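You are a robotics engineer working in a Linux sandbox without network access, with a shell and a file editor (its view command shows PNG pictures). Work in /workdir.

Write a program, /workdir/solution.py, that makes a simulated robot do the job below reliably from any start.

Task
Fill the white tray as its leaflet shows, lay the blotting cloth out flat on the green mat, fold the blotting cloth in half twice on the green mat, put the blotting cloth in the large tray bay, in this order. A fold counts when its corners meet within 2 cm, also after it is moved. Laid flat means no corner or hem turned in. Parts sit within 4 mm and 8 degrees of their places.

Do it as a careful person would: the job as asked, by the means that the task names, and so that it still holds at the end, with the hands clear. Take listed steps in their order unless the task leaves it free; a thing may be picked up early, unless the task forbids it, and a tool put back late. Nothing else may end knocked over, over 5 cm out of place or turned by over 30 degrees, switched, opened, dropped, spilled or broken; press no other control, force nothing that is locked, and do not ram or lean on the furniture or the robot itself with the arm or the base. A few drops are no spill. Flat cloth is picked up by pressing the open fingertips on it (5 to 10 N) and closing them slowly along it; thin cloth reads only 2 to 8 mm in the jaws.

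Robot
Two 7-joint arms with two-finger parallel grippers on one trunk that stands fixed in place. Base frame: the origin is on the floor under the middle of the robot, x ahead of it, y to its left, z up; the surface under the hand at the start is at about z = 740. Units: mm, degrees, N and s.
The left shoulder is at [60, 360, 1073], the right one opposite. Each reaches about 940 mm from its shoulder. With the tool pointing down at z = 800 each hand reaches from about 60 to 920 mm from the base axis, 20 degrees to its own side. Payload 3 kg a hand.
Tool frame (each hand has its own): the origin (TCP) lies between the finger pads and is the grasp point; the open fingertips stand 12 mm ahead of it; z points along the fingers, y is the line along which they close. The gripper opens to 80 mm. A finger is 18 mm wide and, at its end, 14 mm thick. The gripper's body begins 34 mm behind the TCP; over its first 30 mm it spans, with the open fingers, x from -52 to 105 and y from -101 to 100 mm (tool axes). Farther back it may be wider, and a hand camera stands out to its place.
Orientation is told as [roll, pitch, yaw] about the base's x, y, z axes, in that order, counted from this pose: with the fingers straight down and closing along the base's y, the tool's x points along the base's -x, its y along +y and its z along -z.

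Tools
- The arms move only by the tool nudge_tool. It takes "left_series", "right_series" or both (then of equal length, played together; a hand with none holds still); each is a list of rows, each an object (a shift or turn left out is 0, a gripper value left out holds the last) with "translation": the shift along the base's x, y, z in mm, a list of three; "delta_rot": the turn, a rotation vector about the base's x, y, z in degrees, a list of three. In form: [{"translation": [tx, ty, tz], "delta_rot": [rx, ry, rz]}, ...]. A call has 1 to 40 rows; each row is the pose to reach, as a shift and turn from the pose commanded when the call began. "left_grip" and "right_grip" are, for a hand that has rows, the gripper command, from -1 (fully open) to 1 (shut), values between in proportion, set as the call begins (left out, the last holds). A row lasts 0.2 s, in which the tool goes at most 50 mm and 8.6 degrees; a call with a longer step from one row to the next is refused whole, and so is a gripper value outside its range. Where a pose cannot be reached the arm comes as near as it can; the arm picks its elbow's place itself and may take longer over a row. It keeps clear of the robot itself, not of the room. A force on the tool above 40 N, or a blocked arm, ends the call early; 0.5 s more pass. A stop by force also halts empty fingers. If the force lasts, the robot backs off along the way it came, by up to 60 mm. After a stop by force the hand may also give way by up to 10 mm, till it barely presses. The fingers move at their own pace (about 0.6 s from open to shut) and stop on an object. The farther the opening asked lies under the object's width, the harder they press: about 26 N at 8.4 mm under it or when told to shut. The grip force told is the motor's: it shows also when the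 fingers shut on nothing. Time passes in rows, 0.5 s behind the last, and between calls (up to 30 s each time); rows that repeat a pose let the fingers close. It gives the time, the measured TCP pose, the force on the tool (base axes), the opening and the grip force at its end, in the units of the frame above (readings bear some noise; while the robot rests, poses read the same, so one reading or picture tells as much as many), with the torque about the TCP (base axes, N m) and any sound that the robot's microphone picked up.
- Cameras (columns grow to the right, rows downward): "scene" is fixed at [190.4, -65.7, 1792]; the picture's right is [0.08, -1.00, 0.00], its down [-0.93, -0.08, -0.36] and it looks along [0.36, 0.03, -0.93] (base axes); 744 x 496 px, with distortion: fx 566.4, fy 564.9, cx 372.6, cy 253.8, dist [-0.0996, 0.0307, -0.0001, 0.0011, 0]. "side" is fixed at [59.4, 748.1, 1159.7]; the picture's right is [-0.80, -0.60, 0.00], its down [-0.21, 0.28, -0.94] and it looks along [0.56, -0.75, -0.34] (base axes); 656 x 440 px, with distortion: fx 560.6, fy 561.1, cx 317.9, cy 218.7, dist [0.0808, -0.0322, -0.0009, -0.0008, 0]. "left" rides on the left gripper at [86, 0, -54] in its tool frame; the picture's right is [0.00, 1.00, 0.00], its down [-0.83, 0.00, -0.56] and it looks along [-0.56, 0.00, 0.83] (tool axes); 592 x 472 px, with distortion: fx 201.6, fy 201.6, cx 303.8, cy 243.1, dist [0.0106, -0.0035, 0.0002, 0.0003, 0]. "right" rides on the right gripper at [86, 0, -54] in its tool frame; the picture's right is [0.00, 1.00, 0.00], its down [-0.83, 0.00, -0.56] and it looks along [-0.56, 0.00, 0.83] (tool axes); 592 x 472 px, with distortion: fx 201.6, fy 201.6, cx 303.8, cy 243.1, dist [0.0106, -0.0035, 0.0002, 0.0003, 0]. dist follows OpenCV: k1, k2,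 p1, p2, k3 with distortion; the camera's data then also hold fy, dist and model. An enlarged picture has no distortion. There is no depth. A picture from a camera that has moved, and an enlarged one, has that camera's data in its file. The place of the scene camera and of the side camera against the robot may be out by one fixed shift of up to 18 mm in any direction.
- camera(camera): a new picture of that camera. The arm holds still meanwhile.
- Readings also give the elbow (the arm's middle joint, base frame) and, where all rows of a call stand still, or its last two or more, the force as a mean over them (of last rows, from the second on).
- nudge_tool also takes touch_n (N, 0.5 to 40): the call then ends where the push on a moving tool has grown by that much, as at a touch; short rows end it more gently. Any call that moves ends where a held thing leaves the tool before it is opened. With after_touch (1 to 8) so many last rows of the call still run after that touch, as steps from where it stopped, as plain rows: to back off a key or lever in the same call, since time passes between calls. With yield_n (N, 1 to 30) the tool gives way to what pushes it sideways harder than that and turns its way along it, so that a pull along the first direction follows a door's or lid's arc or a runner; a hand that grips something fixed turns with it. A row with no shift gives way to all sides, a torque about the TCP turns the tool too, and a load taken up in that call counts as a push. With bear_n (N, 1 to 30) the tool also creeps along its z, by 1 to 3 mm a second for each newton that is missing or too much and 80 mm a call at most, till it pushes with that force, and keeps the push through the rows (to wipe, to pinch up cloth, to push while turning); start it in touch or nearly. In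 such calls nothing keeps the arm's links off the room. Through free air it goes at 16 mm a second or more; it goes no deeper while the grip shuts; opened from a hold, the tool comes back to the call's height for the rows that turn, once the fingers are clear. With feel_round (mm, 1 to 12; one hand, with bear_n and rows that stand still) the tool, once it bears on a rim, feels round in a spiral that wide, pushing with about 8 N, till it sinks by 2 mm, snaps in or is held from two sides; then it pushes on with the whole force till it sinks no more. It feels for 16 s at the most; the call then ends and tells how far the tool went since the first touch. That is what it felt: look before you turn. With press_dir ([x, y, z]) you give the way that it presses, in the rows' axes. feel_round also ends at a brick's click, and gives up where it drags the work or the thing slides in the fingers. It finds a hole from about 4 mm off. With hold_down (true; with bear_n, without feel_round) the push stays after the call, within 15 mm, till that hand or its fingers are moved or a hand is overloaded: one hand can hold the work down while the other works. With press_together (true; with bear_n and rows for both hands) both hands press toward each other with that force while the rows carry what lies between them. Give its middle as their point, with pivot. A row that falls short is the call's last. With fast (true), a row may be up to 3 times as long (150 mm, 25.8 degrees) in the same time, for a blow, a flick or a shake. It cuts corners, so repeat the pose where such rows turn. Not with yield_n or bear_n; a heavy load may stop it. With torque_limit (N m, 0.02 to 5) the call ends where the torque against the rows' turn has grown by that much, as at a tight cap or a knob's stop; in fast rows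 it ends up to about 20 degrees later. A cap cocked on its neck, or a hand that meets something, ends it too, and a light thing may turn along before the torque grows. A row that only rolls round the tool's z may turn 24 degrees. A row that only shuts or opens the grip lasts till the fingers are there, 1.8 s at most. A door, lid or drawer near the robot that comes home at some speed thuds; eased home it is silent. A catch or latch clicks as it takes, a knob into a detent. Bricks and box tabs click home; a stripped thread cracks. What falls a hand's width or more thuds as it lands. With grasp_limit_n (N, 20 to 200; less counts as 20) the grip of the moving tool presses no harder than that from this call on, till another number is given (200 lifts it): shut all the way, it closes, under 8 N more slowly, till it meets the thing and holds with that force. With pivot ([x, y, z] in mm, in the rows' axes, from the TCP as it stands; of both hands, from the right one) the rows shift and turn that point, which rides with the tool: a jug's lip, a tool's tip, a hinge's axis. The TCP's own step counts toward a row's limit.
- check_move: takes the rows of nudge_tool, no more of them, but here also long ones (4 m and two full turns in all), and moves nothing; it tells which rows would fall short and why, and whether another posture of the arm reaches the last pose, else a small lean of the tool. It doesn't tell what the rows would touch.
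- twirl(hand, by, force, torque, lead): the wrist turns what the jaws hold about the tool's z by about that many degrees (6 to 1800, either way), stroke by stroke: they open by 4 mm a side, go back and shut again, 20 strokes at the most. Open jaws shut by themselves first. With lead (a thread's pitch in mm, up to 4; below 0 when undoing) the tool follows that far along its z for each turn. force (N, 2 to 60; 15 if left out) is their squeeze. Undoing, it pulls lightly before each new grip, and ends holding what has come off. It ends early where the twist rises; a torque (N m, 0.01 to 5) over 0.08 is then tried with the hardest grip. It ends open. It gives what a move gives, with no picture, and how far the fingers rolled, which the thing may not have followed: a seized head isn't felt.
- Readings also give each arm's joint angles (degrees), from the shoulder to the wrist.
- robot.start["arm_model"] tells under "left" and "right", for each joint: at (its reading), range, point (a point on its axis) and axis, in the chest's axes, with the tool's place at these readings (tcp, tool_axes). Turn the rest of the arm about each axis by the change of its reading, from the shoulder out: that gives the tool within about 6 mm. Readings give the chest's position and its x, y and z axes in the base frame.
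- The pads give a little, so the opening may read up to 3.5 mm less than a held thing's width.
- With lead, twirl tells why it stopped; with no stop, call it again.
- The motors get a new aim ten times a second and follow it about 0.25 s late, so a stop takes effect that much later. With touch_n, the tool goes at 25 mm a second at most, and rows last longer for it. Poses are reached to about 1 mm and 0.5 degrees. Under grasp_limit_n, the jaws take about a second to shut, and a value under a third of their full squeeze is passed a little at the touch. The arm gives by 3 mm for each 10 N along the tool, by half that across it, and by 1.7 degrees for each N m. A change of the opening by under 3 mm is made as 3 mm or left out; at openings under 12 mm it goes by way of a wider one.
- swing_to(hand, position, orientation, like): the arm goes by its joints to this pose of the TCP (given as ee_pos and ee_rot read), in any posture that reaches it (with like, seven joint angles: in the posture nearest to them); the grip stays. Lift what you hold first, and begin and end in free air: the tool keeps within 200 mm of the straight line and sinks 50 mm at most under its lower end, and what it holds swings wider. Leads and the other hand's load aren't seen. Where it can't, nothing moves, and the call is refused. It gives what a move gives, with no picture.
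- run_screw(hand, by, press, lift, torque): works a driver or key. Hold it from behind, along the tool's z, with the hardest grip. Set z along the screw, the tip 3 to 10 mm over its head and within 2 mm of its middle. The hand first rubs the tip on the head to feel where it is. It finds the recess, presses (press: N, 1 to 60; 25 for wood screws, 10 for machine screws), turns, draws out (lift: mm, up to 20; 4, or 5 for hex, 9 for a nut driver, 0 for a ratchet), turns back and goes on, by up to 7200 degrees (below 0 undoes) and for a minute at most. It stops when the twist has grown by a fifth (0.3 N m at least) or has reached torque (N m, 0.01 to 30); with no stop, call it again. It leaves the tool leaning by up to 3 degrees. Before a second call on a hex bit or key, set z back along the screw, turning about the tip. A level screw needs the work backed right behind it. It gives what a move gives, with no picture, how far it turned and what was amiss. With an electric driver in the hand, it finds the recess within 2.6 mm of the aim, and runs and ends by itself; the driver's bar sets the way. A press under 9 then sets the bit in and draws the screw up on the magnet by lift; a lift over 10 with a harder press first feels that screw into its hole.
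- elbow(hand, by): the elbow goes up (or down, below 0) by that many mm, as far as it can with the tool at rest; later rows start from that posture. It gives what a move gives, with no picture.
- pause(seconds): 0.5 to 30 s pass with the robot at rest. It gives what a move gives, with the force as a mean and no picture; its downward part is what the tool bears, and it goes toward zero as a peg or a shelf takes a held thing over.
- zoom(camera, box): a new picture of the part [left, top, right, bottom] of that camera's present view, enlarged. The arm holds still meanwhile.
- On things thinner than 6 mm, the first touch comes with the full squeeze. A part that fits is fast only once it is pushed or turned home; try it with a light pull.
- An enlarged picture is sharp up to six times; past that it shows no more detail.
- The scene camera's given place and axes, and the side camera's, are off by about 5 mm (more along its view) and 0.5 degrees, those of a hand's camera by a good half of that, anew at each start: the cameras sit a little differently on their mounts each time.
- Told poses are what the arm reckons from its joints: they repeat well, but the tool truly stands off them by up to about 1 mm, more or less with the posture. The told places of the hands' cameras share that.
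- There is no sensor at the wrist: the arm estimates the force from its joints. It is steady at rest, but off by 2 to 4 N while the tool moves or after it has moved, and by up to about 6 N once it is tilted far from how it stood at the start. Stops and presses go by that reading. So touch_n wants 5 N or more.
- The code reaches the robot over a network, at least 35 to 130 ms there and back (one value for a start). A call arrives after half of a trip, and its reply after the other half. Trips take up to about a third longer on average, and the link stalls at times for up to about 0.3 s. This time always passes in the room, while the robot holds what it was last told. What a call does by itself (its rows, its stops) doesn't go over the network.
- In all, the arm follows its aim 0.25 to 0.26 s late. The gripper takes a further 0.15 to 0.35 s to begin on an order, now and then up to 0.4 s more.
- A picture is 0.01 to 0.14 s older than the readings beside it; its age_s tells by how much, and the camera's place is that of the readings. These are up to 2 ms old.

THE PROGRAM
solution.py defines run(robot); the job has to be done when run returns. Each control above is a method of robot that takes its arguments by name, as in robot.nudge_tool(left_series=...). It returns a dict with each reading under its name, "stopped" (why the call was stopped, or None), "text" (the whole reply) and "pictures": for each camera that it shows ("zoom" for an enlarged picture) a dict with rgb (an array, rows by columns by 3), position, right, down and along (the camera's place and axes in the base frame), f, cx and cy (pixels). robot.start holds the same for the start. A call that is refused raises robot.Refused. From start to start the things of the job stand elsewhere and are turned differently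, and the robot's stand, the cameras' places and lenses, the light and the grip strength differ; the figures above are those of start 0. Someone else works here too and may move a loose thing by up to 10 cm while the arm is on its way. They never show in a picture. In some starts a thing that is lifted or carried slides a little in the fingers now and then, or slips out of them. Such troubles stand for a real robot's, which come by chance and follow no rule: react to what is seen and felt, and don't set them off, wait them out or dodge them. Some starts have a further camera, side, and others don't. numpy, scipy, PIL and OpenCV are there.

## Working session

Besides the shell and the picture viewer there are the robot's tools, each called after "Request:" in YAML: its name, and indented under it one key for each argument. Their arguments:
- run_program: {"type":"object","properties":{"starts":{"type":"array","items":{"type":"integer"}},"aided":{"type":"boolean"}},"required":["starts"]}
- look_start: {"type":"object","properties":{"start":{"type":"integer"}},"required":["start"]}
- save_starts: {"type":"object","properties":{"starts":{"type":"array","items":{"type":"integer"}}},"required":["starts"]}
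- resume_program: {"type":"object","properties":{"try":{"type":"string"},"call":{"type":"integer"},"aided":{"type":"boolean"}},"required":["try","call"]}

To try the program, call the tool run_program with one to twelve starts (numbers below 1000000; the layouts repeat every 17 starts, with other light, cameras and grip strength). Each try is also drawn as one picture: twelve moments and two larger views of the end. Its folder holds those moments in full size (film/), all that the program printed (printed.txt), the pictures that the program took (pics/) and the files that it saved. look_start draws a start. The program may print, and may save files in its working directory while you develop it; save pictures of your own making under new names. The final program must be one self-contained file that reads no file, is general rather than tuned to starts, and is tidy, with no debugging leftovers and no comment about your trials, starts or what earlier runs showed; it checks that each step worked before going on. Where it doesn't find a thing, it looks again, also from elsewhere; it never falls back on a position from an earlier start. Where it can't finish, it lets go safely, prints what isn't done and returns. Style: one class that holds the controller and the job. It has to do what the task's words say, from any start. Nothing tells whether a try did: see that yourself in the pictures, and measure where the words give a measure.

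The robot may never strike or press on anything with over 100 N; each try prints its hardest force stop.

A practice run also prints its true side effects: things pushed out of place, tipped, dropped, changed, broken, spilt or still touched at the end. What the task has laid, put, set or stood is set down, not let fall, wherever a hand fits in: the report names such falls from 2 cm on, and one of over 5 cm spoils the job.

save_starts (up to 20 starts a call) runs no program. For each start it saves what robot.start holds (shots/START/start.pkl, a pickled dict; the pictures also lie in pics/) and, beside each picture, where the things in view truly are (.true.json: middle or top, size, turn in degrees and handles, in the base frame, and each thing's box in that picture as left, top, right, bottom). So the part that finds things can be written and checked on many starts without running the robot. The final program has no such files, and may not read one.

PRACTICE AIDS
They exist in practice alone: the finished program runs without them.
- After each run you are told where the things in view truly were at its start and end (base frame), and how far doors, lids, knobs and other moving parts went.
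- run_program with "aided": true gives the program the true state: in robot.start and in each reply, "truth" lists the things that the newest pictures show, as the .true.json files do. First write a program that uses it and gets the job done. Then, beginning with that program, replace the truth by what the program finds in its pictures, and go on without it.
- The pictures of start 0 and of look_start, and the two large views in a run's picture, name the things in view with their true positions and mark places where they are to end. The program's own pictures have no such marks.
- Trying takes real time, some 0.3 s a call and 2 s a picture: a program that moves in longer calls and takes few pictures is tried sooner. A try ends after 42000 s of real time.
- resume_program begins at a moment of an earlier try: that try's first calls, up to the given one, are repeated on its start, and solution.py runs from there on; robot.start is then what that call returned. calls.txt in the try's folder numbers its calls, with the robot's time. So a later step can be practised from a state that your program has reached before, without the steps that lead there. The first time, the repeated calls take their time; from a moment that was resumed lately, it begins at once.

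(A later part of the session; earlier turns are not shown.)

```bash
cd /workdir && ls && ls dev && wc -l dev/p*.py && cat dev/mk.sh
```

```text
__pycache__
dev
dev_bak_ctx12
pics
runs
shots
solution.py
start0
summ.py
b0.sh
b1.sh
b2.sh
base.py
edge.py
emb.py
keys.py
kin.py
last.sh
layouts.pkl
lv.py
meas1.py
meas2.py
midv.py
midv2.py
mk.sh
mkt.sh
mont.py
off.py
offc.py
offcal.py
offp.py
offr.py
offv.py
old_p5.py
p0_head.py
p1_shapes.py
p2_motion.py
p3_vision.py
p4_look.py
p5_cloth.py
p6_parts.py
p7_main.py
t_aid.py
t_all.py
t_butt.py
t_cal.py
t_cloth1.py
t_cloth2.py
t_cloth3.py
t_dry.py
t_emb.py
t_f2.py
t_f3.py
t_f4.py
t_fill.py
t_fold.py
t_fold2.py
t_head.py
t_head2.py
t_key.py
t_log.py
t_pack.py
t_pinch.py
t_pinch2.py
t_r1.py
t_r2.py
t_r3.py
t_rep.py
t_s1.py
t_s2.py
t_s3.py
t_tmp.py
t_v1.py
t_v2.py
t_v3.py
t_v4.py
t_v5.py
t_v6.py
t_v7.py
tail.py
topv.py
truth.py
   93 dev/p0_head.py
  114 dev/p1_shapes.py
  149 dev/p2_motion.py
  274 dev/p3_vision.py
  198 dev/p4_look.py
  337 dev/p5_cloth.py
  272 dev/p6_parts.py
   91 dev/p7_main.py
 1528 total
#!/bin/bash
# mk.sh [test file]: build solution.py; the test file is appended inside the class (overrides)
cd /workdir/dev
{ cat p0_head.py p1_shapes.py p3_vision.py; echo 'class Job:'; cat p2_motion.py p4_look.py p6_parts.py p5_cloth.py p7_main.py; [ -n "$1" ] && { echo '    _run, _play = run, play'; cat t_log.py t_emb.py; for f in "$@"; do cat ../$f; done; }; printf '\n\ndef run(robot):\n    Job(robot).run()\n'; } > ../solution.py
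cd ..; python3 -m py_compile solution.py && wc -l solution.py
```

```bash
cd /workdir && cat dev/p5_cloth.py
```

```text
    # ---------------------------------------------------------------- holding cloth

    def tips(self, hand, point, yaw, opening=0.0, lean=(0.0, 0.0)):
        """The pose that puts the fingertips at a point, leaning outward if the reach demands it."""
        rot = self.leaned(hand, point + UP * TIP, yaw, lean, spare=8.0)[1]
        tcp = point - TIP * rot[:, 2]
        return tcp + UP * (point[2] - lowest((tcp, rot), opening)[0]), rot

    def level_tips(self, hand, point, yaw, opening):
        """As tips, but with both fingertips at one height: the hand leans only across its jaws."""
        for pitch in sorted(range(-30, 31, 2), key=abs):
            rot = tool_rot(yaw, pitch * toward(yaw)[:2])
            tcp = point - TIP * rot[:, 2]
            pose = tcp + UP * (point[2] - lowest((tcp, rot), opening)[0]), rot
            if self.spare_reach(hand, pose) > 4:
                break
        return pose

    def press(self, poses, depth):
        """Lower hands to their poses and by that depth beyond, so slowly at the end that they don't knock."""
        heights = np.linspace(8, -depth, int((8 + depth) / 2.5) + 2)
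        paths = {h: self.route(h, [(point + UP * 10, rot)], 8) + [(point + UP * z, rot) for z in heights]
                 for h, (point, rot) in poses.items()}
        if not self.play(paths) and any(self.pose(h)[0][2] > point[2] + 4 for h, (point, _) in poses.items()):
            raise Unfinished("something stopped the hands on their way down")

    def slide(self, goals, step, opening=None):
        """Move fingertips that bear on the mat. They may jar, which ends a call, so go on from there."""
        if not any(self.move(goals, step, opening=opening) for _ in range(4)):
            raise Unfinished("the fingertips did not slide")

    def reach_cloth(self, poses, opening):
        """Bring open fingertips over their poses and see that the cloth is still there; returns the hands' views."""
        for hand, (point, rot) in poses.items():
            if not self.travel({hand: (point + UP * 24, rot)}, opening=opening):
                raise Unfinished("the hands did not get to the cloth")
        views = {hand: self.look(hand) for hand in poses}
        for view in views.values():
            self.check_cloth(view)
        return views

    def shut_on_cloth(self, hands):
        self.at_cloth = list(hands)
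        self.grip(hands, 0)
        self.grip(hands, 0)
        if not self.holds_cloth(hands):
            raise Unfinished("the cloth was not caught")

    def line_grasp(self, right, left, inset=0.0):
        """Poses for both hands near the ends of a line across the cloth, or by that inset beside it."""
        along = unit(left - right)
        inward = np.cross(UP, along) * inset
        return {"right": self.level_tips("right", right + inward + along * PINCH_SIDE, heading(along), PINCH),
                "left": self.level_tips("left", left + inward - along * PINCH_SIDE, heading(-along), PINCH)}

    def pinch(self, poses):
        """Pinch one layer of cloth with both hands."""
        self.press(poses, 3.5)
        self.shut_on_cloth(HANDS)

    def holds_cloth(self, hands):
        return all(self.width(hand) > 0.8 for hand in hands)

    def carry_cloth(self, steps):
        """Lead the hands through poses, step by step, and check that they still hold the cloth."""
        hands = list(steps[0])
        for _ in range(3):
            self.play({h: [step[h] for step in steps] for h in hands})
            if not self.holds_cloth(hands):
                raise Unfinished("the cloth left the fingers")
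            gaps = [max(norm(self.pose(h)[0] - step[h][0]) for h in hands) for step in steps]
            if gaps[-1] < 8:
                return
            steps = steps[int(np.argmin(gaps)):]
            self.raise_elbows(hands)
        raise Unfinished("the arms could not follow the cloth's way")

    def trailing(self, hand, point, yaw, opening=0.0, lean=(0.0, 0.0)):
        """As tips, but near the arm's own base the hand leans so that its wrist stays farther out."""
        out = (point - self.shoulder[hand])[:2]
        return self.tips(hand, point, yaw, opening, lean - unit(out) * np.clip(0.15 * (440 - norm(out)), 0, 34))

    def pair(self, middle, angle, span, lean=(0.0, 0.0), opening=0.0):
        """Both hands on a level line of that heading, the left one ahead, their cameras outward."""
        half = toward(angle) * span / 2
        return {"left": self.trailing("left", middle + half, angle + 180, opening),
                "right": self.trailing("right", middle - half, angle, opening, lean)}

    @staticmethod
    def laying_way(hang, drag, last):
        """Way (ahead, up) of the fingertips that lays down cloth hanging from them, its far end at 0.

        The end touches down earlier and is dragged to its place, which keeps its hem from turning in.
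        """
        count = int((hang + drag) / 10)
        way = [(-drag - 20, hang + 48), (-drag - 16, hang + 34), (-drag - 9, hang + 21)]
        return way + [((hang + 4) * k - drag * (1 - k) ** 2, last + (hang + 12 - last) * (1 - k))
                      for k in np.arange(count + 1) / count]

    # ---------------------------------------------------------------- laying the cloth out

    def cloth_place(self):
        """Middle of the flat cloth on the mat: at easy reach, and as far left as the tray allows."""
        mat = self.things["mat"]
        tray = local(mat, carry(self.things["tray"], SOLIDS["tray"]))
        left = np.clip(tray[:, 1].min() - 32, CLOTH + 8 - MAT_SIZE[1] / 2, MAT_SIZE[1] / 2 - 15)
        room = (MAT_SIZE[0] - CLOTH) / 2 - 14
        return carry(mat, [np.clip(485 - mat[0][0], -room, room - 24), left - CLOTH / 2, 0])

    def shortfall(self, edge, ahead, span):
        """By how much the hands must stop short of a line on the mat, so that the left one clears the tray."""
        points = carry(self.things["tray"], FULL_TRAY)
        for short in (0, 30, 50, 70):
            pose = self.pair(edge - ahead * short, heading(ahead) + 90, span)["left"]
            if clearance(pose, PINCH, points) > 5 and lowest(pose, PINCH)[1] > BENCH + 18:
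                break
        return short

    def lay_out(self, right, left):
        """Lift the cloth by the edge between two corners and lay it on the mat, away from the robot."""
        angle = heading(left - right)
        poses = self.line_grasp(right, left, PINCH / 2 + HEM)
        self.reach_cloth(poses, PINCH)
        self.pinch(poses)
        hang, span = CLOTH - PINCH - HEM, CLOTH - 2 * PINCH_SIDE + 2
        held = {h: at_height(carry(self.aim[h], [0, 0, TIP]), BENCH + 6) for h in HANDS}
        first_span, forward = norm(held["left"] - held["right"]), max(0.0, 510 - held["right"][0])
        lean, steps = np.array([5, 18]) * (angle < 45), []
        for k in ease(np.arange(1, 25) / 24):
            turned, width = angle + (90 - angle) * k, first_span + (span - first_span) * min(1, 3 * k)
            middle = held["right"] + toward(turned) * width / 2 + [forward * k, 0, (hang + 85) * k]
            steps.append(self.pair(middle, turned, width, lean * min(1, 6 * k, 2 - 2 * k)))
        self.carry_cloth(steps)
        self.raise_elbows()
        ahead, beside = self.things["mat"][1].T[:2]
        square, touch = heading(beside), self.cloth_place() - ahead * CLOTH / 2
        short = self.shortfall(touch + ahead * (hang + 4), ahead, span)
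        touch = touch - ahead * short
        way = [touch + ahead * s + UP * z for s, z in self.laying_way(hang, min(100.0, touch[0] - 290), 11)]
        over = at_height(way[0], middle[2])
        self.carry_cloth([self.pair(middle + (over - middle) * [k ** 2, k, k], 90 + (square - 90) * k, span)
                          for k in ease(np.arange(1, 25) / 24)])
        self.raise_elbows()
        self.carry_cloth([self.pair(point, square, span) for point in [(over + way[0]) / 2] + way])
        edge = touch + ahead * hang
        for opening in (0, 14, 28, 42):
            self.move(self.pair(edge - ahead * opening / 2 - UP * 2, square, span, opening=opening), 3.5, opening=opening)
        self.shift(HANDS, UP * 30, 10)
        self.park(["left"])
        for side, pull in ((1, 46), (-1, 28)):
            self.draw_hem(edge - ahead * 9 + beside * side * span / 2, ahead * pull + beside * side * 3, square, 0)

    def draw_hem(self, spot, by, yaw, opening):
        """Draw the cloth along with the right hand's fingertips on its hem."""
        self.travel({"right": self.tips("right", spot + UP * 28, yaw)}, BENCH + 60, opening=opening)
        self.press({"right": self.tips("right", spot, yaw)}, 2)
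        self.slide({"right": self.tips("right", spot + by - UP * 2, yaw)}, 5)
        self.shift(["right"], UP * 50, 15)

    def draw_onto_mat(self):
        """Draw the laid cloth by the hem opposite to where it overhangs, until it lies on the mat."""
        centre, axes = self.things["mat"]
        ways = np.vstack([axes.T[:2], -axes.T[:2]])
        for _ in range(4):
            outline = self.see_cloth(self.cloth_place())
            lacks = ways @ (centre - outline).T - np.tile(MAT_SIZE, 2)[:, None] / 2 + [[6], [1], [1], [1]]
            worst = lacks.max(axis=1).argmax()
            if lacks[worst].max() <= 0:
                return
            way, across, middle = ways[worst], np.cross(UP, ways[worst]), np.mean(self.corners(outline), axis=0)
            aside = np.clip(np.average((outline - middle) @ across, weights=lacks[worst].clip(0)), -60, 60)
            right, left = (self.edge_point(middle + across * (aside + s), way) - way * 10 for s in (-47, 47))
            by = way * (lacks[worst].max() + (19 if worst == 0 else 10))
            self.draw_hem((left + right) / 2, by, heading(left - right) - 90, 80)

    # ---------------------------------------------------------------- folding

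    @staticmethod
    def end_grasp(edge, along, tilt=END_TILT):
        """The pose that takes both layers at a strip's end: one finger on them, one on the mat beyond."""
        return edge + along * (END_PINCH / 2 - 4) + UP * TIP, tool_rot(heading(along) + 90, along[:2] * tilt)

    def strip_place(self, middle, beside):
        """Where the middle of the strip's open edge is to lie, so that a hand fits at its left end."""
        mat, ahead, points = self.things["mat"], np.cross(beside, UP), self.obstacles()
        nearest = max(410.0, mat[0][0] - MAT_SIZE[0] / 2 + 55)

        def cost(place):
            left, right = place + beside * (CLOTH / 2 + 4), place - beside * (CLOTH / 2 + 4)
            gap = min(beyond_tray(self.things["tray"], line(left, left + ahead * CLOTH / 2)[:, :3]).min() - 3,
                      clearance(self.end_grasp(left + ahead * CLOTH / 2 * END_SHARE, -beside), END_PINCH, points))
            over = -MAT_SIZE[1] / 2 - local(mat, right)[1]
            return (5 * max(0, 6 - gap) + max(0, over + 25) * 0.3 + max(0, over + 8)
                    + 0.05 * abs((place - middle) @ beside) + 0.08 * abs(place[0] - nearest - 10))

        return min((middle + ahead * (x - middle[0]) + beside * y
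                    for x in nearest + np.arange(-20, 51, 10) for y in range(-40, 31, 2)), key=cost)

    def fold_across(self):
        """First fold: both hands lift the cloth's middle line and lay it down away from the robot."""
        near_left, near_right, far_right, far_left = self.corners(self.cloth)
        left, right = (near_left + far_left) / 2, (near_right + far_right) / 2
        angle = heading(left - right)
        left, right = self.edge_point(left, toward(angle)), self.edge_point(right, -toward(angle))
        view = self.reach_cloth(self.line_grasp(right, left), PINCH)["right"]
        for corner, outward in ((near_right, toward(angle + 90)), (far_right, toward(angle - 90))):
            right = right + outward * edge_shift(view, corner + toward(angle) * 12, outward) / 2
        self.pinch(self.line_grasp(right, left))
        middle, span = (left + right) / 2, norm(left - right) - 2 * PINCH_SIDE
        hang, (ahead, beside) = (CLOTH - PINCH) / 2, self.things["mat"][1].T[:2]
        place, square = self.strip_place(middle, beside), heading(beside)
        way = [place + ahead * s + UP * z for s, z in self.laying_way(hang, 20, 9) + [(hang + 10, 6)]]
        rise = way[0] - middle
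        self.carry_cloth([self.pair(middle + rise * [k ** 3, k ** 3, k] + UP * 6 * (1 - k),
                                    angle + (square - angle) * k ** 3, span) for k in ease(np.arange(1, 15) / 14)]
                         + [self.pair(point, square, span) for point in way])
        self.grip(HANDS, 24, 3)
        self.move({h: [(self.aim[h][0] + ahead * s + UP * z, self.aim[h][1]) for s, z in ((18, 8), (30, 45))]
                   for h in HANDS}, 12)

    def load(self, hand):
        """Force and torque on a hand at rest."""
        self.play({hand: [self.aim[hand]] * 3})
        return np.r_[self.state[hand + "_wrist_force"], self.state[hand + "_ft_torque"]]

    def take_end(self, hand, edge, along):
        """Take both layers at the strip's end: the finger on the mat pushes them against the other."""
        tilt = END_TILT
        self.reach_cloth({hand: self.end_grasp(edge, along)}, END_PINCH)
        for _ in range(4):
            point, rot = self.end_grasp(edge, along, tilt)
            self.move({hand: [(point + UP * 12, rot), (point + UP * 5, rot)]}, 6)
            free = self.load(hand)
            self.move({hand: (point - UP * 5, rot)}, 2.5)
            load = self.load(hand) - free
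            lever = 1000 * np.cross(along, UP) @ load[3:] / max(load[2], 8.0)
            if -18 < lever < 15:
                break
            tilt = np.clip(tilt + 0.015 * (lever + 2), 0.5, 2.4)
        self.play({hand: [(point - UP * 5 + along * (END_PINCH / 2 - 2) * k, rot) for k in (0.1, 0.45, 0.8, 1, 1, 1)]},
                  0, grasp_limit_n=40)
        self.shut_on_cloth([hand])

    def pinning(self, hand, pin, along, opening=0.0):
        """The pose in which one fingertip stays on a point while the other, a little raised, moves off along."""
        yaw = min(heading(along) + np.array([90, -90]), key=lambda yaw: abs(self.roll(hand, pin, yaw)))
        rot = tool_rot(yaw, along[:2] * 4)
        return pin - TIP * rot[:, 2] + rot[:, 1] * np.sign(rot[:, 1] @ along) * opening / 2, rot

    def spread_jaws(self, hand, pin, along, widest):
        """Hold the cloth down with one finger while the other smooths it out."""
        self.press({hand: self.pinning(hand, pin, along)}, 0)
        for opening in range(16, widest + 1, 16):
            self.move({hand: self.pinning(hand, pin, along, opening)}, 4, opening=opening)
        self.shift([hand], UP * 50, 12)

    def fold_over(self):
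        """Second fold: the right hand turns the strip's left end over like a page, onto its right end."""
        near_left, near_right, far_right, far_left = self.corners(self.cloth)
        along = unit(near_right + far_right - near_left - far_left)

        def ends(share):
            return (self.edge_point(near_left + (far_left - near_left) * share, -along),
                    self.edge_point(near_right + (far_right - near_right) * share, along))

        left, right = ends(END_SHARE)
        start, stop = END_PINCH - 6, norm(right - left) - END_PINCH - 6
        radius = (stop - END_PINCH + 4) / 2 - 6
        way = [(start + 3, 14), (start + 18, 30), (start + 50, 62), (stop - radius - 20, radius - 4)]
        way += [(stop - radius * (1 - np.sin(a)), max(12, radius * np.cos(a))) for a in np.radians(range(0, 91, 15))]
        self.take_end("right", left, along)
        course = unit(right - left + np.cross(along, UP) * 5)
        goals = [self.tips("right", left + course * s + UP * z, heading(along) + 90) for s, z in way]
        self.carry_cloth([{"right": pose} for pose in self.route("right", goals, 10)])
        self.spread_jaws("right", left + course * stop + UP * 1.5, along, 64)
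        for share in (0.68, 0.28):
            pin = ends(share)[1] - along * (END_PINCH + 44) + UP * 0.5
            self.move({"right": self.pinning("right", pin + UP * 50, along)}, 20, opening=0)
            self.spread_jaws("right", pin, along, 80)

    # ---------------------------------------------------------------- putting the cloth away

    def way_into_bay(self, hand, yaw):
        """The heading at which to lay the packet in the bay, where it first touches, and where the hand ends."""
        tray, options = self.things["tray"], []
        bay, parts = carry(tray, [*BAY, TRAY_FLOOR]), self.obstacles("tray")
        for angle in heading(tray[1][:, 0]) + np.array([45, 135, 225, 315]):
            touch, end = bay + toward(angle) * 100, bay - toward(angle) * (95 - CORNER_DEPTH)
            pose = self.tips(hand, end + UP * 6, angle)
            options.append((abs(wrap(angle - yaw)) + 10 * max(0, abs(self.roll(hand, end, angle)) - 130)
                            + 30 * norm(yaw_and_lean(pose[1])[1])
                            + 50 * max(0, 8 - clearance(pose, 64, parts)), angle, touch, end))
        return min(options, key=lambda option: option[0])[1:]

    def take_corner(self, hand):
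        """Lift the packet by its open corner, where all four layers end; returns the way it points."""
        _, corner, _, opposite = self.corners(self.cloth)
        inward = unit(opposite - corner)
        yaw, lean = heading(inward), inward[:2] * CORNER_PITCH
        view = self.reach_cloth({hand: self.tips(hand, corner + inward * CORNER_DEPTH, yaw, 80, lean)}, 80)[hand]
        spot, sides = corner + inward * CORNER_DEPTH, (toward(yaw - 45), toward(yaw + 45))
        for side, across in (sides, sides[::-1]):
            spot = spot - across * edge_shift(view, corner + side * 16, -across)
        point, rot = self.tips(hand, spot, yaw, 80, lean)
        self.press({hand: (point, rot)}, 0.8)
        for opening in (64, 48, 32, 16):
            self.slide({hand: (point - UP * 0.8, rot)}, 3, opening)
        self.shut_on_cloth([hand])
        way = [spot + inward * 80 * k * k + UP * (4 + (PACKET_HANG + 75) * k) for k in ease(np.arange(1, 17) / 16)]
        self.carry_cloth([{hand: self.tips(hand, point, yaw, 0, lean)} for point in way])
        return yaw

    def lay_packet(self, hand, angle, touch, end):
        """Lay the hanging packet down from the point where it first touches, and smooth the held corner."""
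        lean = toward(angle)[:2] * CORNER_PITCH
        way = [touch + UP * (PACKET_HANG + z) for z in (65, 45, 28, 20)]
        way += [touch + (end - touch) * k + UP * (6 + (PACKET_HANG + 14) * (1 - k) ** 1.25) for k in np.arange(1, 21) / 20]
        self.carry_cloth([{hand: self.tips(hand, point, angle, 0, lean)} for point in way])
        self.grip([hand], 64, 4)
        self.shift([hand], UP * 45, 15)
        self.grip([hand], 0)
        pin = end + toward(angle) * 30 + UP
        self.move({hand: self.pinning(hand, pin + UP * 50, -toward(angle))}, 20)
        self.spread_jaws(hand, pin, -toward(angle), 64)

    def put_away(self):
        """Carry the packet to the bay and lay it there."""
        hand = "right"
        yaw = self.take_corner(hand)
        for _ in range(3):
            angle, touch, end = self.way_into_bay(hand, yaw)
            over = self.tips(hand, at_height(touch, BENCH + PACKET_HANG + 79), angle, 0, toward(angle)[:2] * CORNER_PITCH)
            self.carry_cloth([{hand: pose} for pose in self.between(hand, self.aim[hand], over, ease(np.arange(1, 21) / 20))])
            if self.still_there(self.look(hand), "tray"):
                break
        self.lay_packet(hand, angle, touch, end)
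```

```bash
cd /workdir && cat dev/p0_head.py dev/p2_motion.py dev/p7_main.py
```

```text
"""Fill the build-up tray, lay the blotting cloth flat, fold it twice and put it in the tray."""
from contextlib import suppress
from functools import partial
from itertools import product

import cv2
import numpy as np
from scipy.optimize import least_squares
from scipy.spatial.transform import Rotation

# Units: mm, degrees, N. A pose is a pair (position, rotation matrix) in the base frame.
HANDS = ("left", "right")
UP = np.array([0.0, 0.0, 1.0])
DOWN = np.diag([-1.0, 1.0, -1.0])   # tool axes with the fingers straight down
BENCH = 740.0                       # height of the bench top
TIP = 12.3                          # fingertips ahead of the TCP

# Arm: wrist centre behind and beside the TCP, its reach, and the middle of the hand's roll range.
WRIST_BACK, WRIST_SIDE, WRIST_REACH = 207.0, 88.0, 712.0
ROLL_MIDDLE = {"left": -45.0, "right": 45.0}
ROLL_SPAN = 150.0
PARK = {"left": (290.0, 600.0, 1060.0), "right": (290.0, -660.0, 1060.0)}

# Cloth: its side, the jaws' opening for a pinch, and how far from a side edge the pinch is made.
CLOTH, PINCH, PINCH_SIDE = 270.0, 38.0, 14.0
HEM = 5.0                           # cloth left outside the jaws when an edge is pinched
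END_PINCH = 34.0                    # opening for taking two layers at a strip's end
END_TILT = 1.5                      # tilt that sets one finger on them and the other on the mat
END_SHARE = 0.62                    # where that is done, from the strip's open edge to its crease
CORNER_DEPTH = 26.0                 # how far from its open corner the folded cloth is taken
CORNER_PITCH = -12.0                # lean of the hand there, so that the fingertips slide on their edges
PACKET_HANG = 170.0                 # how far it then hangs down
CLOTH_STEPS = ["lay the cloth out flat", "fold it once", "fold it a second time", "put it in the bay"]


class Unfinished(Exception):
    """A step could not be done."""


def other(hand):
    return HANDS[hand == "left"]


def unit(v):
    v = np.asarray(v, float)
    return v / np.linalg.norm(v)


def norm(v):
    return float(np.linalg.norm(v))


def turn(vector):
    """Rotation matrix of a rotation vector in degrees."""
    return Rotation.from_rotvec(np.radians(vector)).as_matrix()


def turn_vector(rot):
    return np.degrees(Rotation.from_matrix(rot).as_rotvec())


def wrap(angle, period=360.0):
    return (angle + period / 2) % period - period / 2


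def heading(v):
    return float(np.degrees(np.arctan2(v[1], v[0])))


def toward(angle):
    return np.array([np.cos(np.radians(angle)), np.sin(np.radians(angle)), 0.0])


def at_height(point, z):
    return np.array([point[0], point[1], z], float)


def ease(t):
    return t * t * (3 - 2 * t)


def tool_rot(yaw, lean=(0.0, 0.0)):
    """Tool axes for a yaw and a lean (degrees by which the fingers point toward +x and +y)."""
    return turn([lean[1], -lean[0], 0.0]) @ turn(UP * yaw) @ DOWN


def yaw_and_lean(rot):
    """Inverse of tool_rot."""
    z = rot[:, 2]
    side = max(np.hypot(z[0], z[1]), 1e-9)
    lean = z[:2] / side * np.degrees(np.arctan2(side, -z[2]))
    return heading(-(turn([lean[1], -lean[0], 0.0]).T @ rot)[:, 0]), lean


    # ---------------------------------------------------------------- moving the arms

    def pose(self, hand):
        """The measured pose of a hand."""
        rot = Rotation.from_euler("xyz", self.state[hand + "_ee_rot"], degrees=True).as_matrix()
        return np.array(self.state[hand + "_ee_pos"], float), rot @ DOWN

    def width(self, hand):
        return float(self.state[hand + "_width"])

    def roll(self, hand, point, yaw):
        """How far a yaw lies from the middle of the wrist's range at that point."""
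        return wrap(yaw - heading(point - self.shoulder[hand]) - ROLL_MIDDLE[hand])

    def spare_reach(self, hand, pose):
        """How much farther the arm could stretch at that pose."""
        z = pose[1][:, 2]
        arm = pose[0] - WRIST_BACK * z - self.shoulder[hand]
        along = arm @ z
        return WRIST_REACH - np.hypot(along, norm(arm - along * z) - WRIST_SIDE)

    def reaches(self, hand, pose):
        return (self.spare_reach(hand, pose) > 0
                and abs(self.roll(hand, pose[0], yaw_and_lean(pose[1])[0])) < ROLL_SPAN)

    def leaned(self, hand, point, yaw, lean=(0.0, 0.0), spare=4.0):
        """The pose at that point, leaning outward by no more than the arm's reach demands."""
        out = unit((point - self.shoulder[hand])[:2])
        for extra in np.arange(0.0, 45.0, 0.5):
            pose = point, tool_rot(yaw, np.asarray(lean) + extra * out)
            if self.spare_reach(hand, pose) > spare:
                break
        return pose

    def between(self, hand, a, b, shares):
        """Poses from a to b, the wrist rolling the way that its range allows."""
        (yaw_a, lean_a), (yaw_b, lean_b) = yaw_and_lean(a[1]), yaw_and_lean(b[1])
        swing = heading(b[0] - self.shoulder[hand]) - heading(a[0] - self.shoulder[hand])
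        by = self.roll(hand, b[0], yaw_b) - self.roll(hand, a[0], yaw_a) + swing
        if abs(wrap(by)) < 15:
            by = wrap(by)
        return [(a[0] + s * (b[0] - a[0]), tool_rot(yaw_a + s * by, lean_a + s * (lean_b - lean_a)))
                for s in shares]

    def row_count(self, hand, a, b, step):
        probe = [a] + self.between(hand, a, b, np.arange(1, 9) / 8)
        angle = sum(norm(turn_vector(q[1] @ p[1].T)) for p, q in zip(probe, probe[1:]))
        return int(max(1, np.ceil(norm(b[0] - a[0]) / step), np.ceil(angle / 7.8)))

    def route(self, hand, goals, step):
        """Rows that lead from the commanded pose through the goals."""
        path = [self.aim[hand]]
        for goal in goals:
            count = self.row_count(hand, path[-1], goal, step)
            path += self.between(hand, path[-1], goal, np.arange(1, count + 1) / count)
        return path[1:]

    def rows(self, hand, path):
        point, rot = self.aim[hand]
        return [{"translation": (p - point).tolist(), "delta_rot": turn_vector(r @ rot.T).tolist()}
                for p, r in path]

    def play(self, paths, opening=None, **options):
        """Run the hands through their paths together. Returns False if they did not get to the end."""
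        count = max(len(path) for path in paths.values())
        paths = {h: [self.aim[h]] + path + path[-1:] * (count - len(path)) for h, path in paths.items()}
        fine = {h: [] for h in paths}
        for i in range(count):
            pieces = max(self.row_count(h, p[i], p[i + 1], 49.0) for h, p in paths.items())
            for h, p in paths.items():
                fine[h] += self.between(h, p[i], p[i + 1], np.arange(1, pieces + 1) / pieces)
        if opening is not None:
            options.update({h + "_grip": float(np.clip(1 - opening / 40, -1, 1)) for h in paths})
        total = len(next(iter(fine.values())))
        size = int(np.ceil(total / np.ceil(total / 40)))
        for first in range(0, total, size):
            part = {h: path[first:first + size] for h, path in fine.items()}
            series = {h + "_series": self.rows(h, path) for h, path in part.items()}
            self.state = self.robot.nudge_tool(**series, **options)
            stopped = self.state["stopped"] is not None
            stopped |= any(norm(self.pose(h)[0] - path[-1][0]) > 14 for h, path in part.items())
            stopped |= "out of reach" in self.state["text"]
            for h, path in part.items():
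                self.aim[h] = self.pose(h) if stopped else path[-1]
            if stopped:
                return False
        return True

    def move(self, goals, step=45.0, **options):
        """Move hands straight to a pose, or through a list of poses."""
        paths = {h: self.route(h, g if isinstance(g, list) else [g], step) for h, g in goals.items()}
        return self.play(paths, **options)

    def shift(self, hands, by, step=45.0, **options):
        return self.move({h: (self.aim[h][0] + by, self.aim[h][1]) for h in hands}, step, **options)

    def grip(self, hands, opening, rows=1):
        """Open the jaws to a width, or shut them (0), standing still."""
        self.play({h: [self.aim[h]] * rows for h in hands}, opening, grasp_limit_n=40)

    def travel(self, goals, height=BENCH + 170, **options):
        """Go up, across and down to the goals."""
        routes = {}
        for hand, goal in goals.items():
            point, rot = self.aim[hand]
            routes[hand] = [goal]
            if goal[0][2] < height:
                routes[hand].insert(0, (at_height(goal[0], height), goal[1]))
            if point[2] < height:
                routes[hand].insert(0, (at_height(point, height), rot))
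        return self.move(routes, 48.0, **options)

    def park(self, hands=HANDS):
        """Take hands out of the scene camera's view of the bench."""
        goals = {}
        for hand in hands:
            point = np.array(PARK[hand])
            if norm(self.aim[hand][0] - point) > 20:
                yaw = heading(point - self.shoulder[hand]) + ROLL_MIDDLE[hand]
                now = self.roll(hand, self.aim[hand][0], yaw_and_lean(self.aim[hand][1])[0])
                goals[hand] = point, tool_rot(yaw + np.clip(now, -70, 70))
        if goals and not self.travel(goals):
            for hand, goal in goals.items():
                self.raise_elbows([hand])
                self.travel({hand: goal})
        for hand in hands:
            self.untwist(hand)

    def untwist(self, hand):
        """Swing an arm whose shoulder has twisted back to its plain posture, the tool ending where it is."""
        point, rot = self.pose(hand)
        if abs(self.state[hand + "_joint angles"][2]) > 25 and point[2] > BENCH + 250:
            sign, bearing = (-1 if hand == "left" else 1), heading(point - self.shoulder[hand])
            roll = self.roll(hand, point, yaw_and_lean(rot)[0]) + ROLL_MIDDLE[hand]
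            with suppress(self.robot.Refused):
                self.state = self.robot.swing_to(
                    hand=hand, position=self.state[hand + "_ee_pos"], orientation=self.state[hand + "_ee_rot"],
                    like=[sign * bearing, -35, 0, 155, 0, 60, -sign * roll])
                self.aim[hand] = self.pose(hand)

    def raise_elbows(self, hands=HANDS):
        """Bring elbows that have drifted sideways back up, the tools at rest."""
        for hand in hands:
            point, rot = self.pose(hand)
            side = unit(np.cross(UP, point - WRIST_BACK * rot[:, 2] - self.shoulder[hand]))
            if abs((self.state[hand + "_elbow"] - self.shoulder[hand]) @ side) > 110:
                self.state = self.robot.elbow(hand=hand, by=300)


    # ---------------------------------------------------------------- the job

    def __init__(self, robot):
        self.robot, self.state = robot, robot.start
        self.aim = {hand: self.pose(hand) for hand in HANDS}
        self.shoulder = {"left": np.array([60.0, 360.0, 1073.0]), "right": np.array([60.0, -360.0, 1073.0])}
        self.errors = {camera: np.zeros(6) for camera in ("scene", *HANDS)}
        self.white, self.things, self.scene, self.filled = {}, {}, [], []
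        self.overview, self.tray_home, self.cloth, self.rest_shifted = None, None, None, False
        self.at_cloth, self.stage = [], 0
        self.troubles = (Unfinished, robot.Refused)

    def let_go(self):
        """Set down on the mat what cloth the hands still hold, and take them away."""
        self.aim = {hand: self.pose(hand) for hand in HANDS}
        hands = [hand for hand in self.at_cloth if 0.8 < self.width(hand) < 20]
        self.at_cloth = []
        if hands:
            middle = np.mean([self.aim[hand][0] for hand in hands], axis=0)
            if middle[2] > BENCH + 80:
                self.shift(hands, at_height(self.cloth_place(), middle[2]) - middle - [60, 0, 0], 15)
            height = middle[2] - BENCH - TIP - 12
            self.shift(hands, [height / 2, 0, -height], 10)
            self.grip(hands, 50, 3)
        self.park()

    def attempt(self, step, *arguments):
        """Try a step; where it goes wrong, say so and let go."""
        try:
            return step(*arguments)
        except self.troubles as trouble:
            print(f"Trying again: {trouble}.")
            self.let_go()
            return None

    def cloth_stage(self):
        """What the cloth's outline shows: 1 flat, 2 folded once, 3 folded twice, 4 in the bay, 0 none of these."""
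        corners = np.array(self.corners(self.cloth))
        sides = np.linalg.norm(corners - np.roll(corners, -1, axis=0), axis=1)
        if (np.abs(local(self.things["tray"], self.cloth)[:, :2] - BAY) < np.divide(BAY_SIZE, 2) + 5).all():
            return 4
        if (np.abs(local(self.things["mat"], self.cloth)[:, :2]) > np.divide(MAT_SIZE, 2) + 5).any():
            return 0
        if area(self.cloth) > 0.975 * CLOTH ** 2 and all(corner_angle(self.cloth, c) < 125 for c in corners):
            return 1
        if (np.abs(sides - [CLOTH, CLOTH / 2] * 2) < 16).all():
            return 2
        return 3 if (np.abs(sides - CLOTH / 2) < 24).all() else 0

    def cloth_edge(self):
        """The corners to lift the cloth by: those of its right edge, or of its far one once it is on the mat."""
        _, near_right, far_right, far_left = self.corners(self.cloth)
        return (near_right, far_right) if local(self.things["mat"], near_right)[1] > 60 else (far_right, far_left)

    def spread_cloth(self):
        if self.make_room():
            self.fill_tray(3.6)
            self.see_cloth()
        self.lay_out(*self.cloth_edge())
        self.draw_onto_mat()

    def stow_cloth(self):
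        """Lay the cloth out, fold it twice and put it away, choosing each step by how the cloth lies."""
        steps = self.spread_cloth, self.fold_across, self.fold_over, self.put_away
        self.see_cloth()
        for _ in range(8):
            self.attempt(steps[self.stage])
            self.see_cloth(carry(self.things["tray"], [*BAY, 0]) if self.stage == 3 else self.cloth_place())
            seen = self.cloth_stage()
            self.stage = seen if seen <= self.stage + 1 else 0
            if self.stage == len(steps):
                return
        raise Unfinished("the cloth did not lie as it should")

    def run(self):
        try:
            self.calibrate()
            self.survey("tray", "leaflet", "rest", *PLACES)
            self.see_cloth()
            self.attempt(self.make_room)
            self.fill_tray()
            self.stow_cloth()
            self.fill_tray(3.6)
        except self.troubles as trouble:
            with suppress(*self.troubles):
                self.let_go()
            left = [f"put the {part} in the tray" for part in PLACES if part not in self.filled]
            print(f"Stopped: {trouble}. Not done: {', '.join(left + CLOTH_STEPS[self.stage:])}.")
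        else:
            print("Done: the tray is filled and the folded cloth lies in its large bay.")
```

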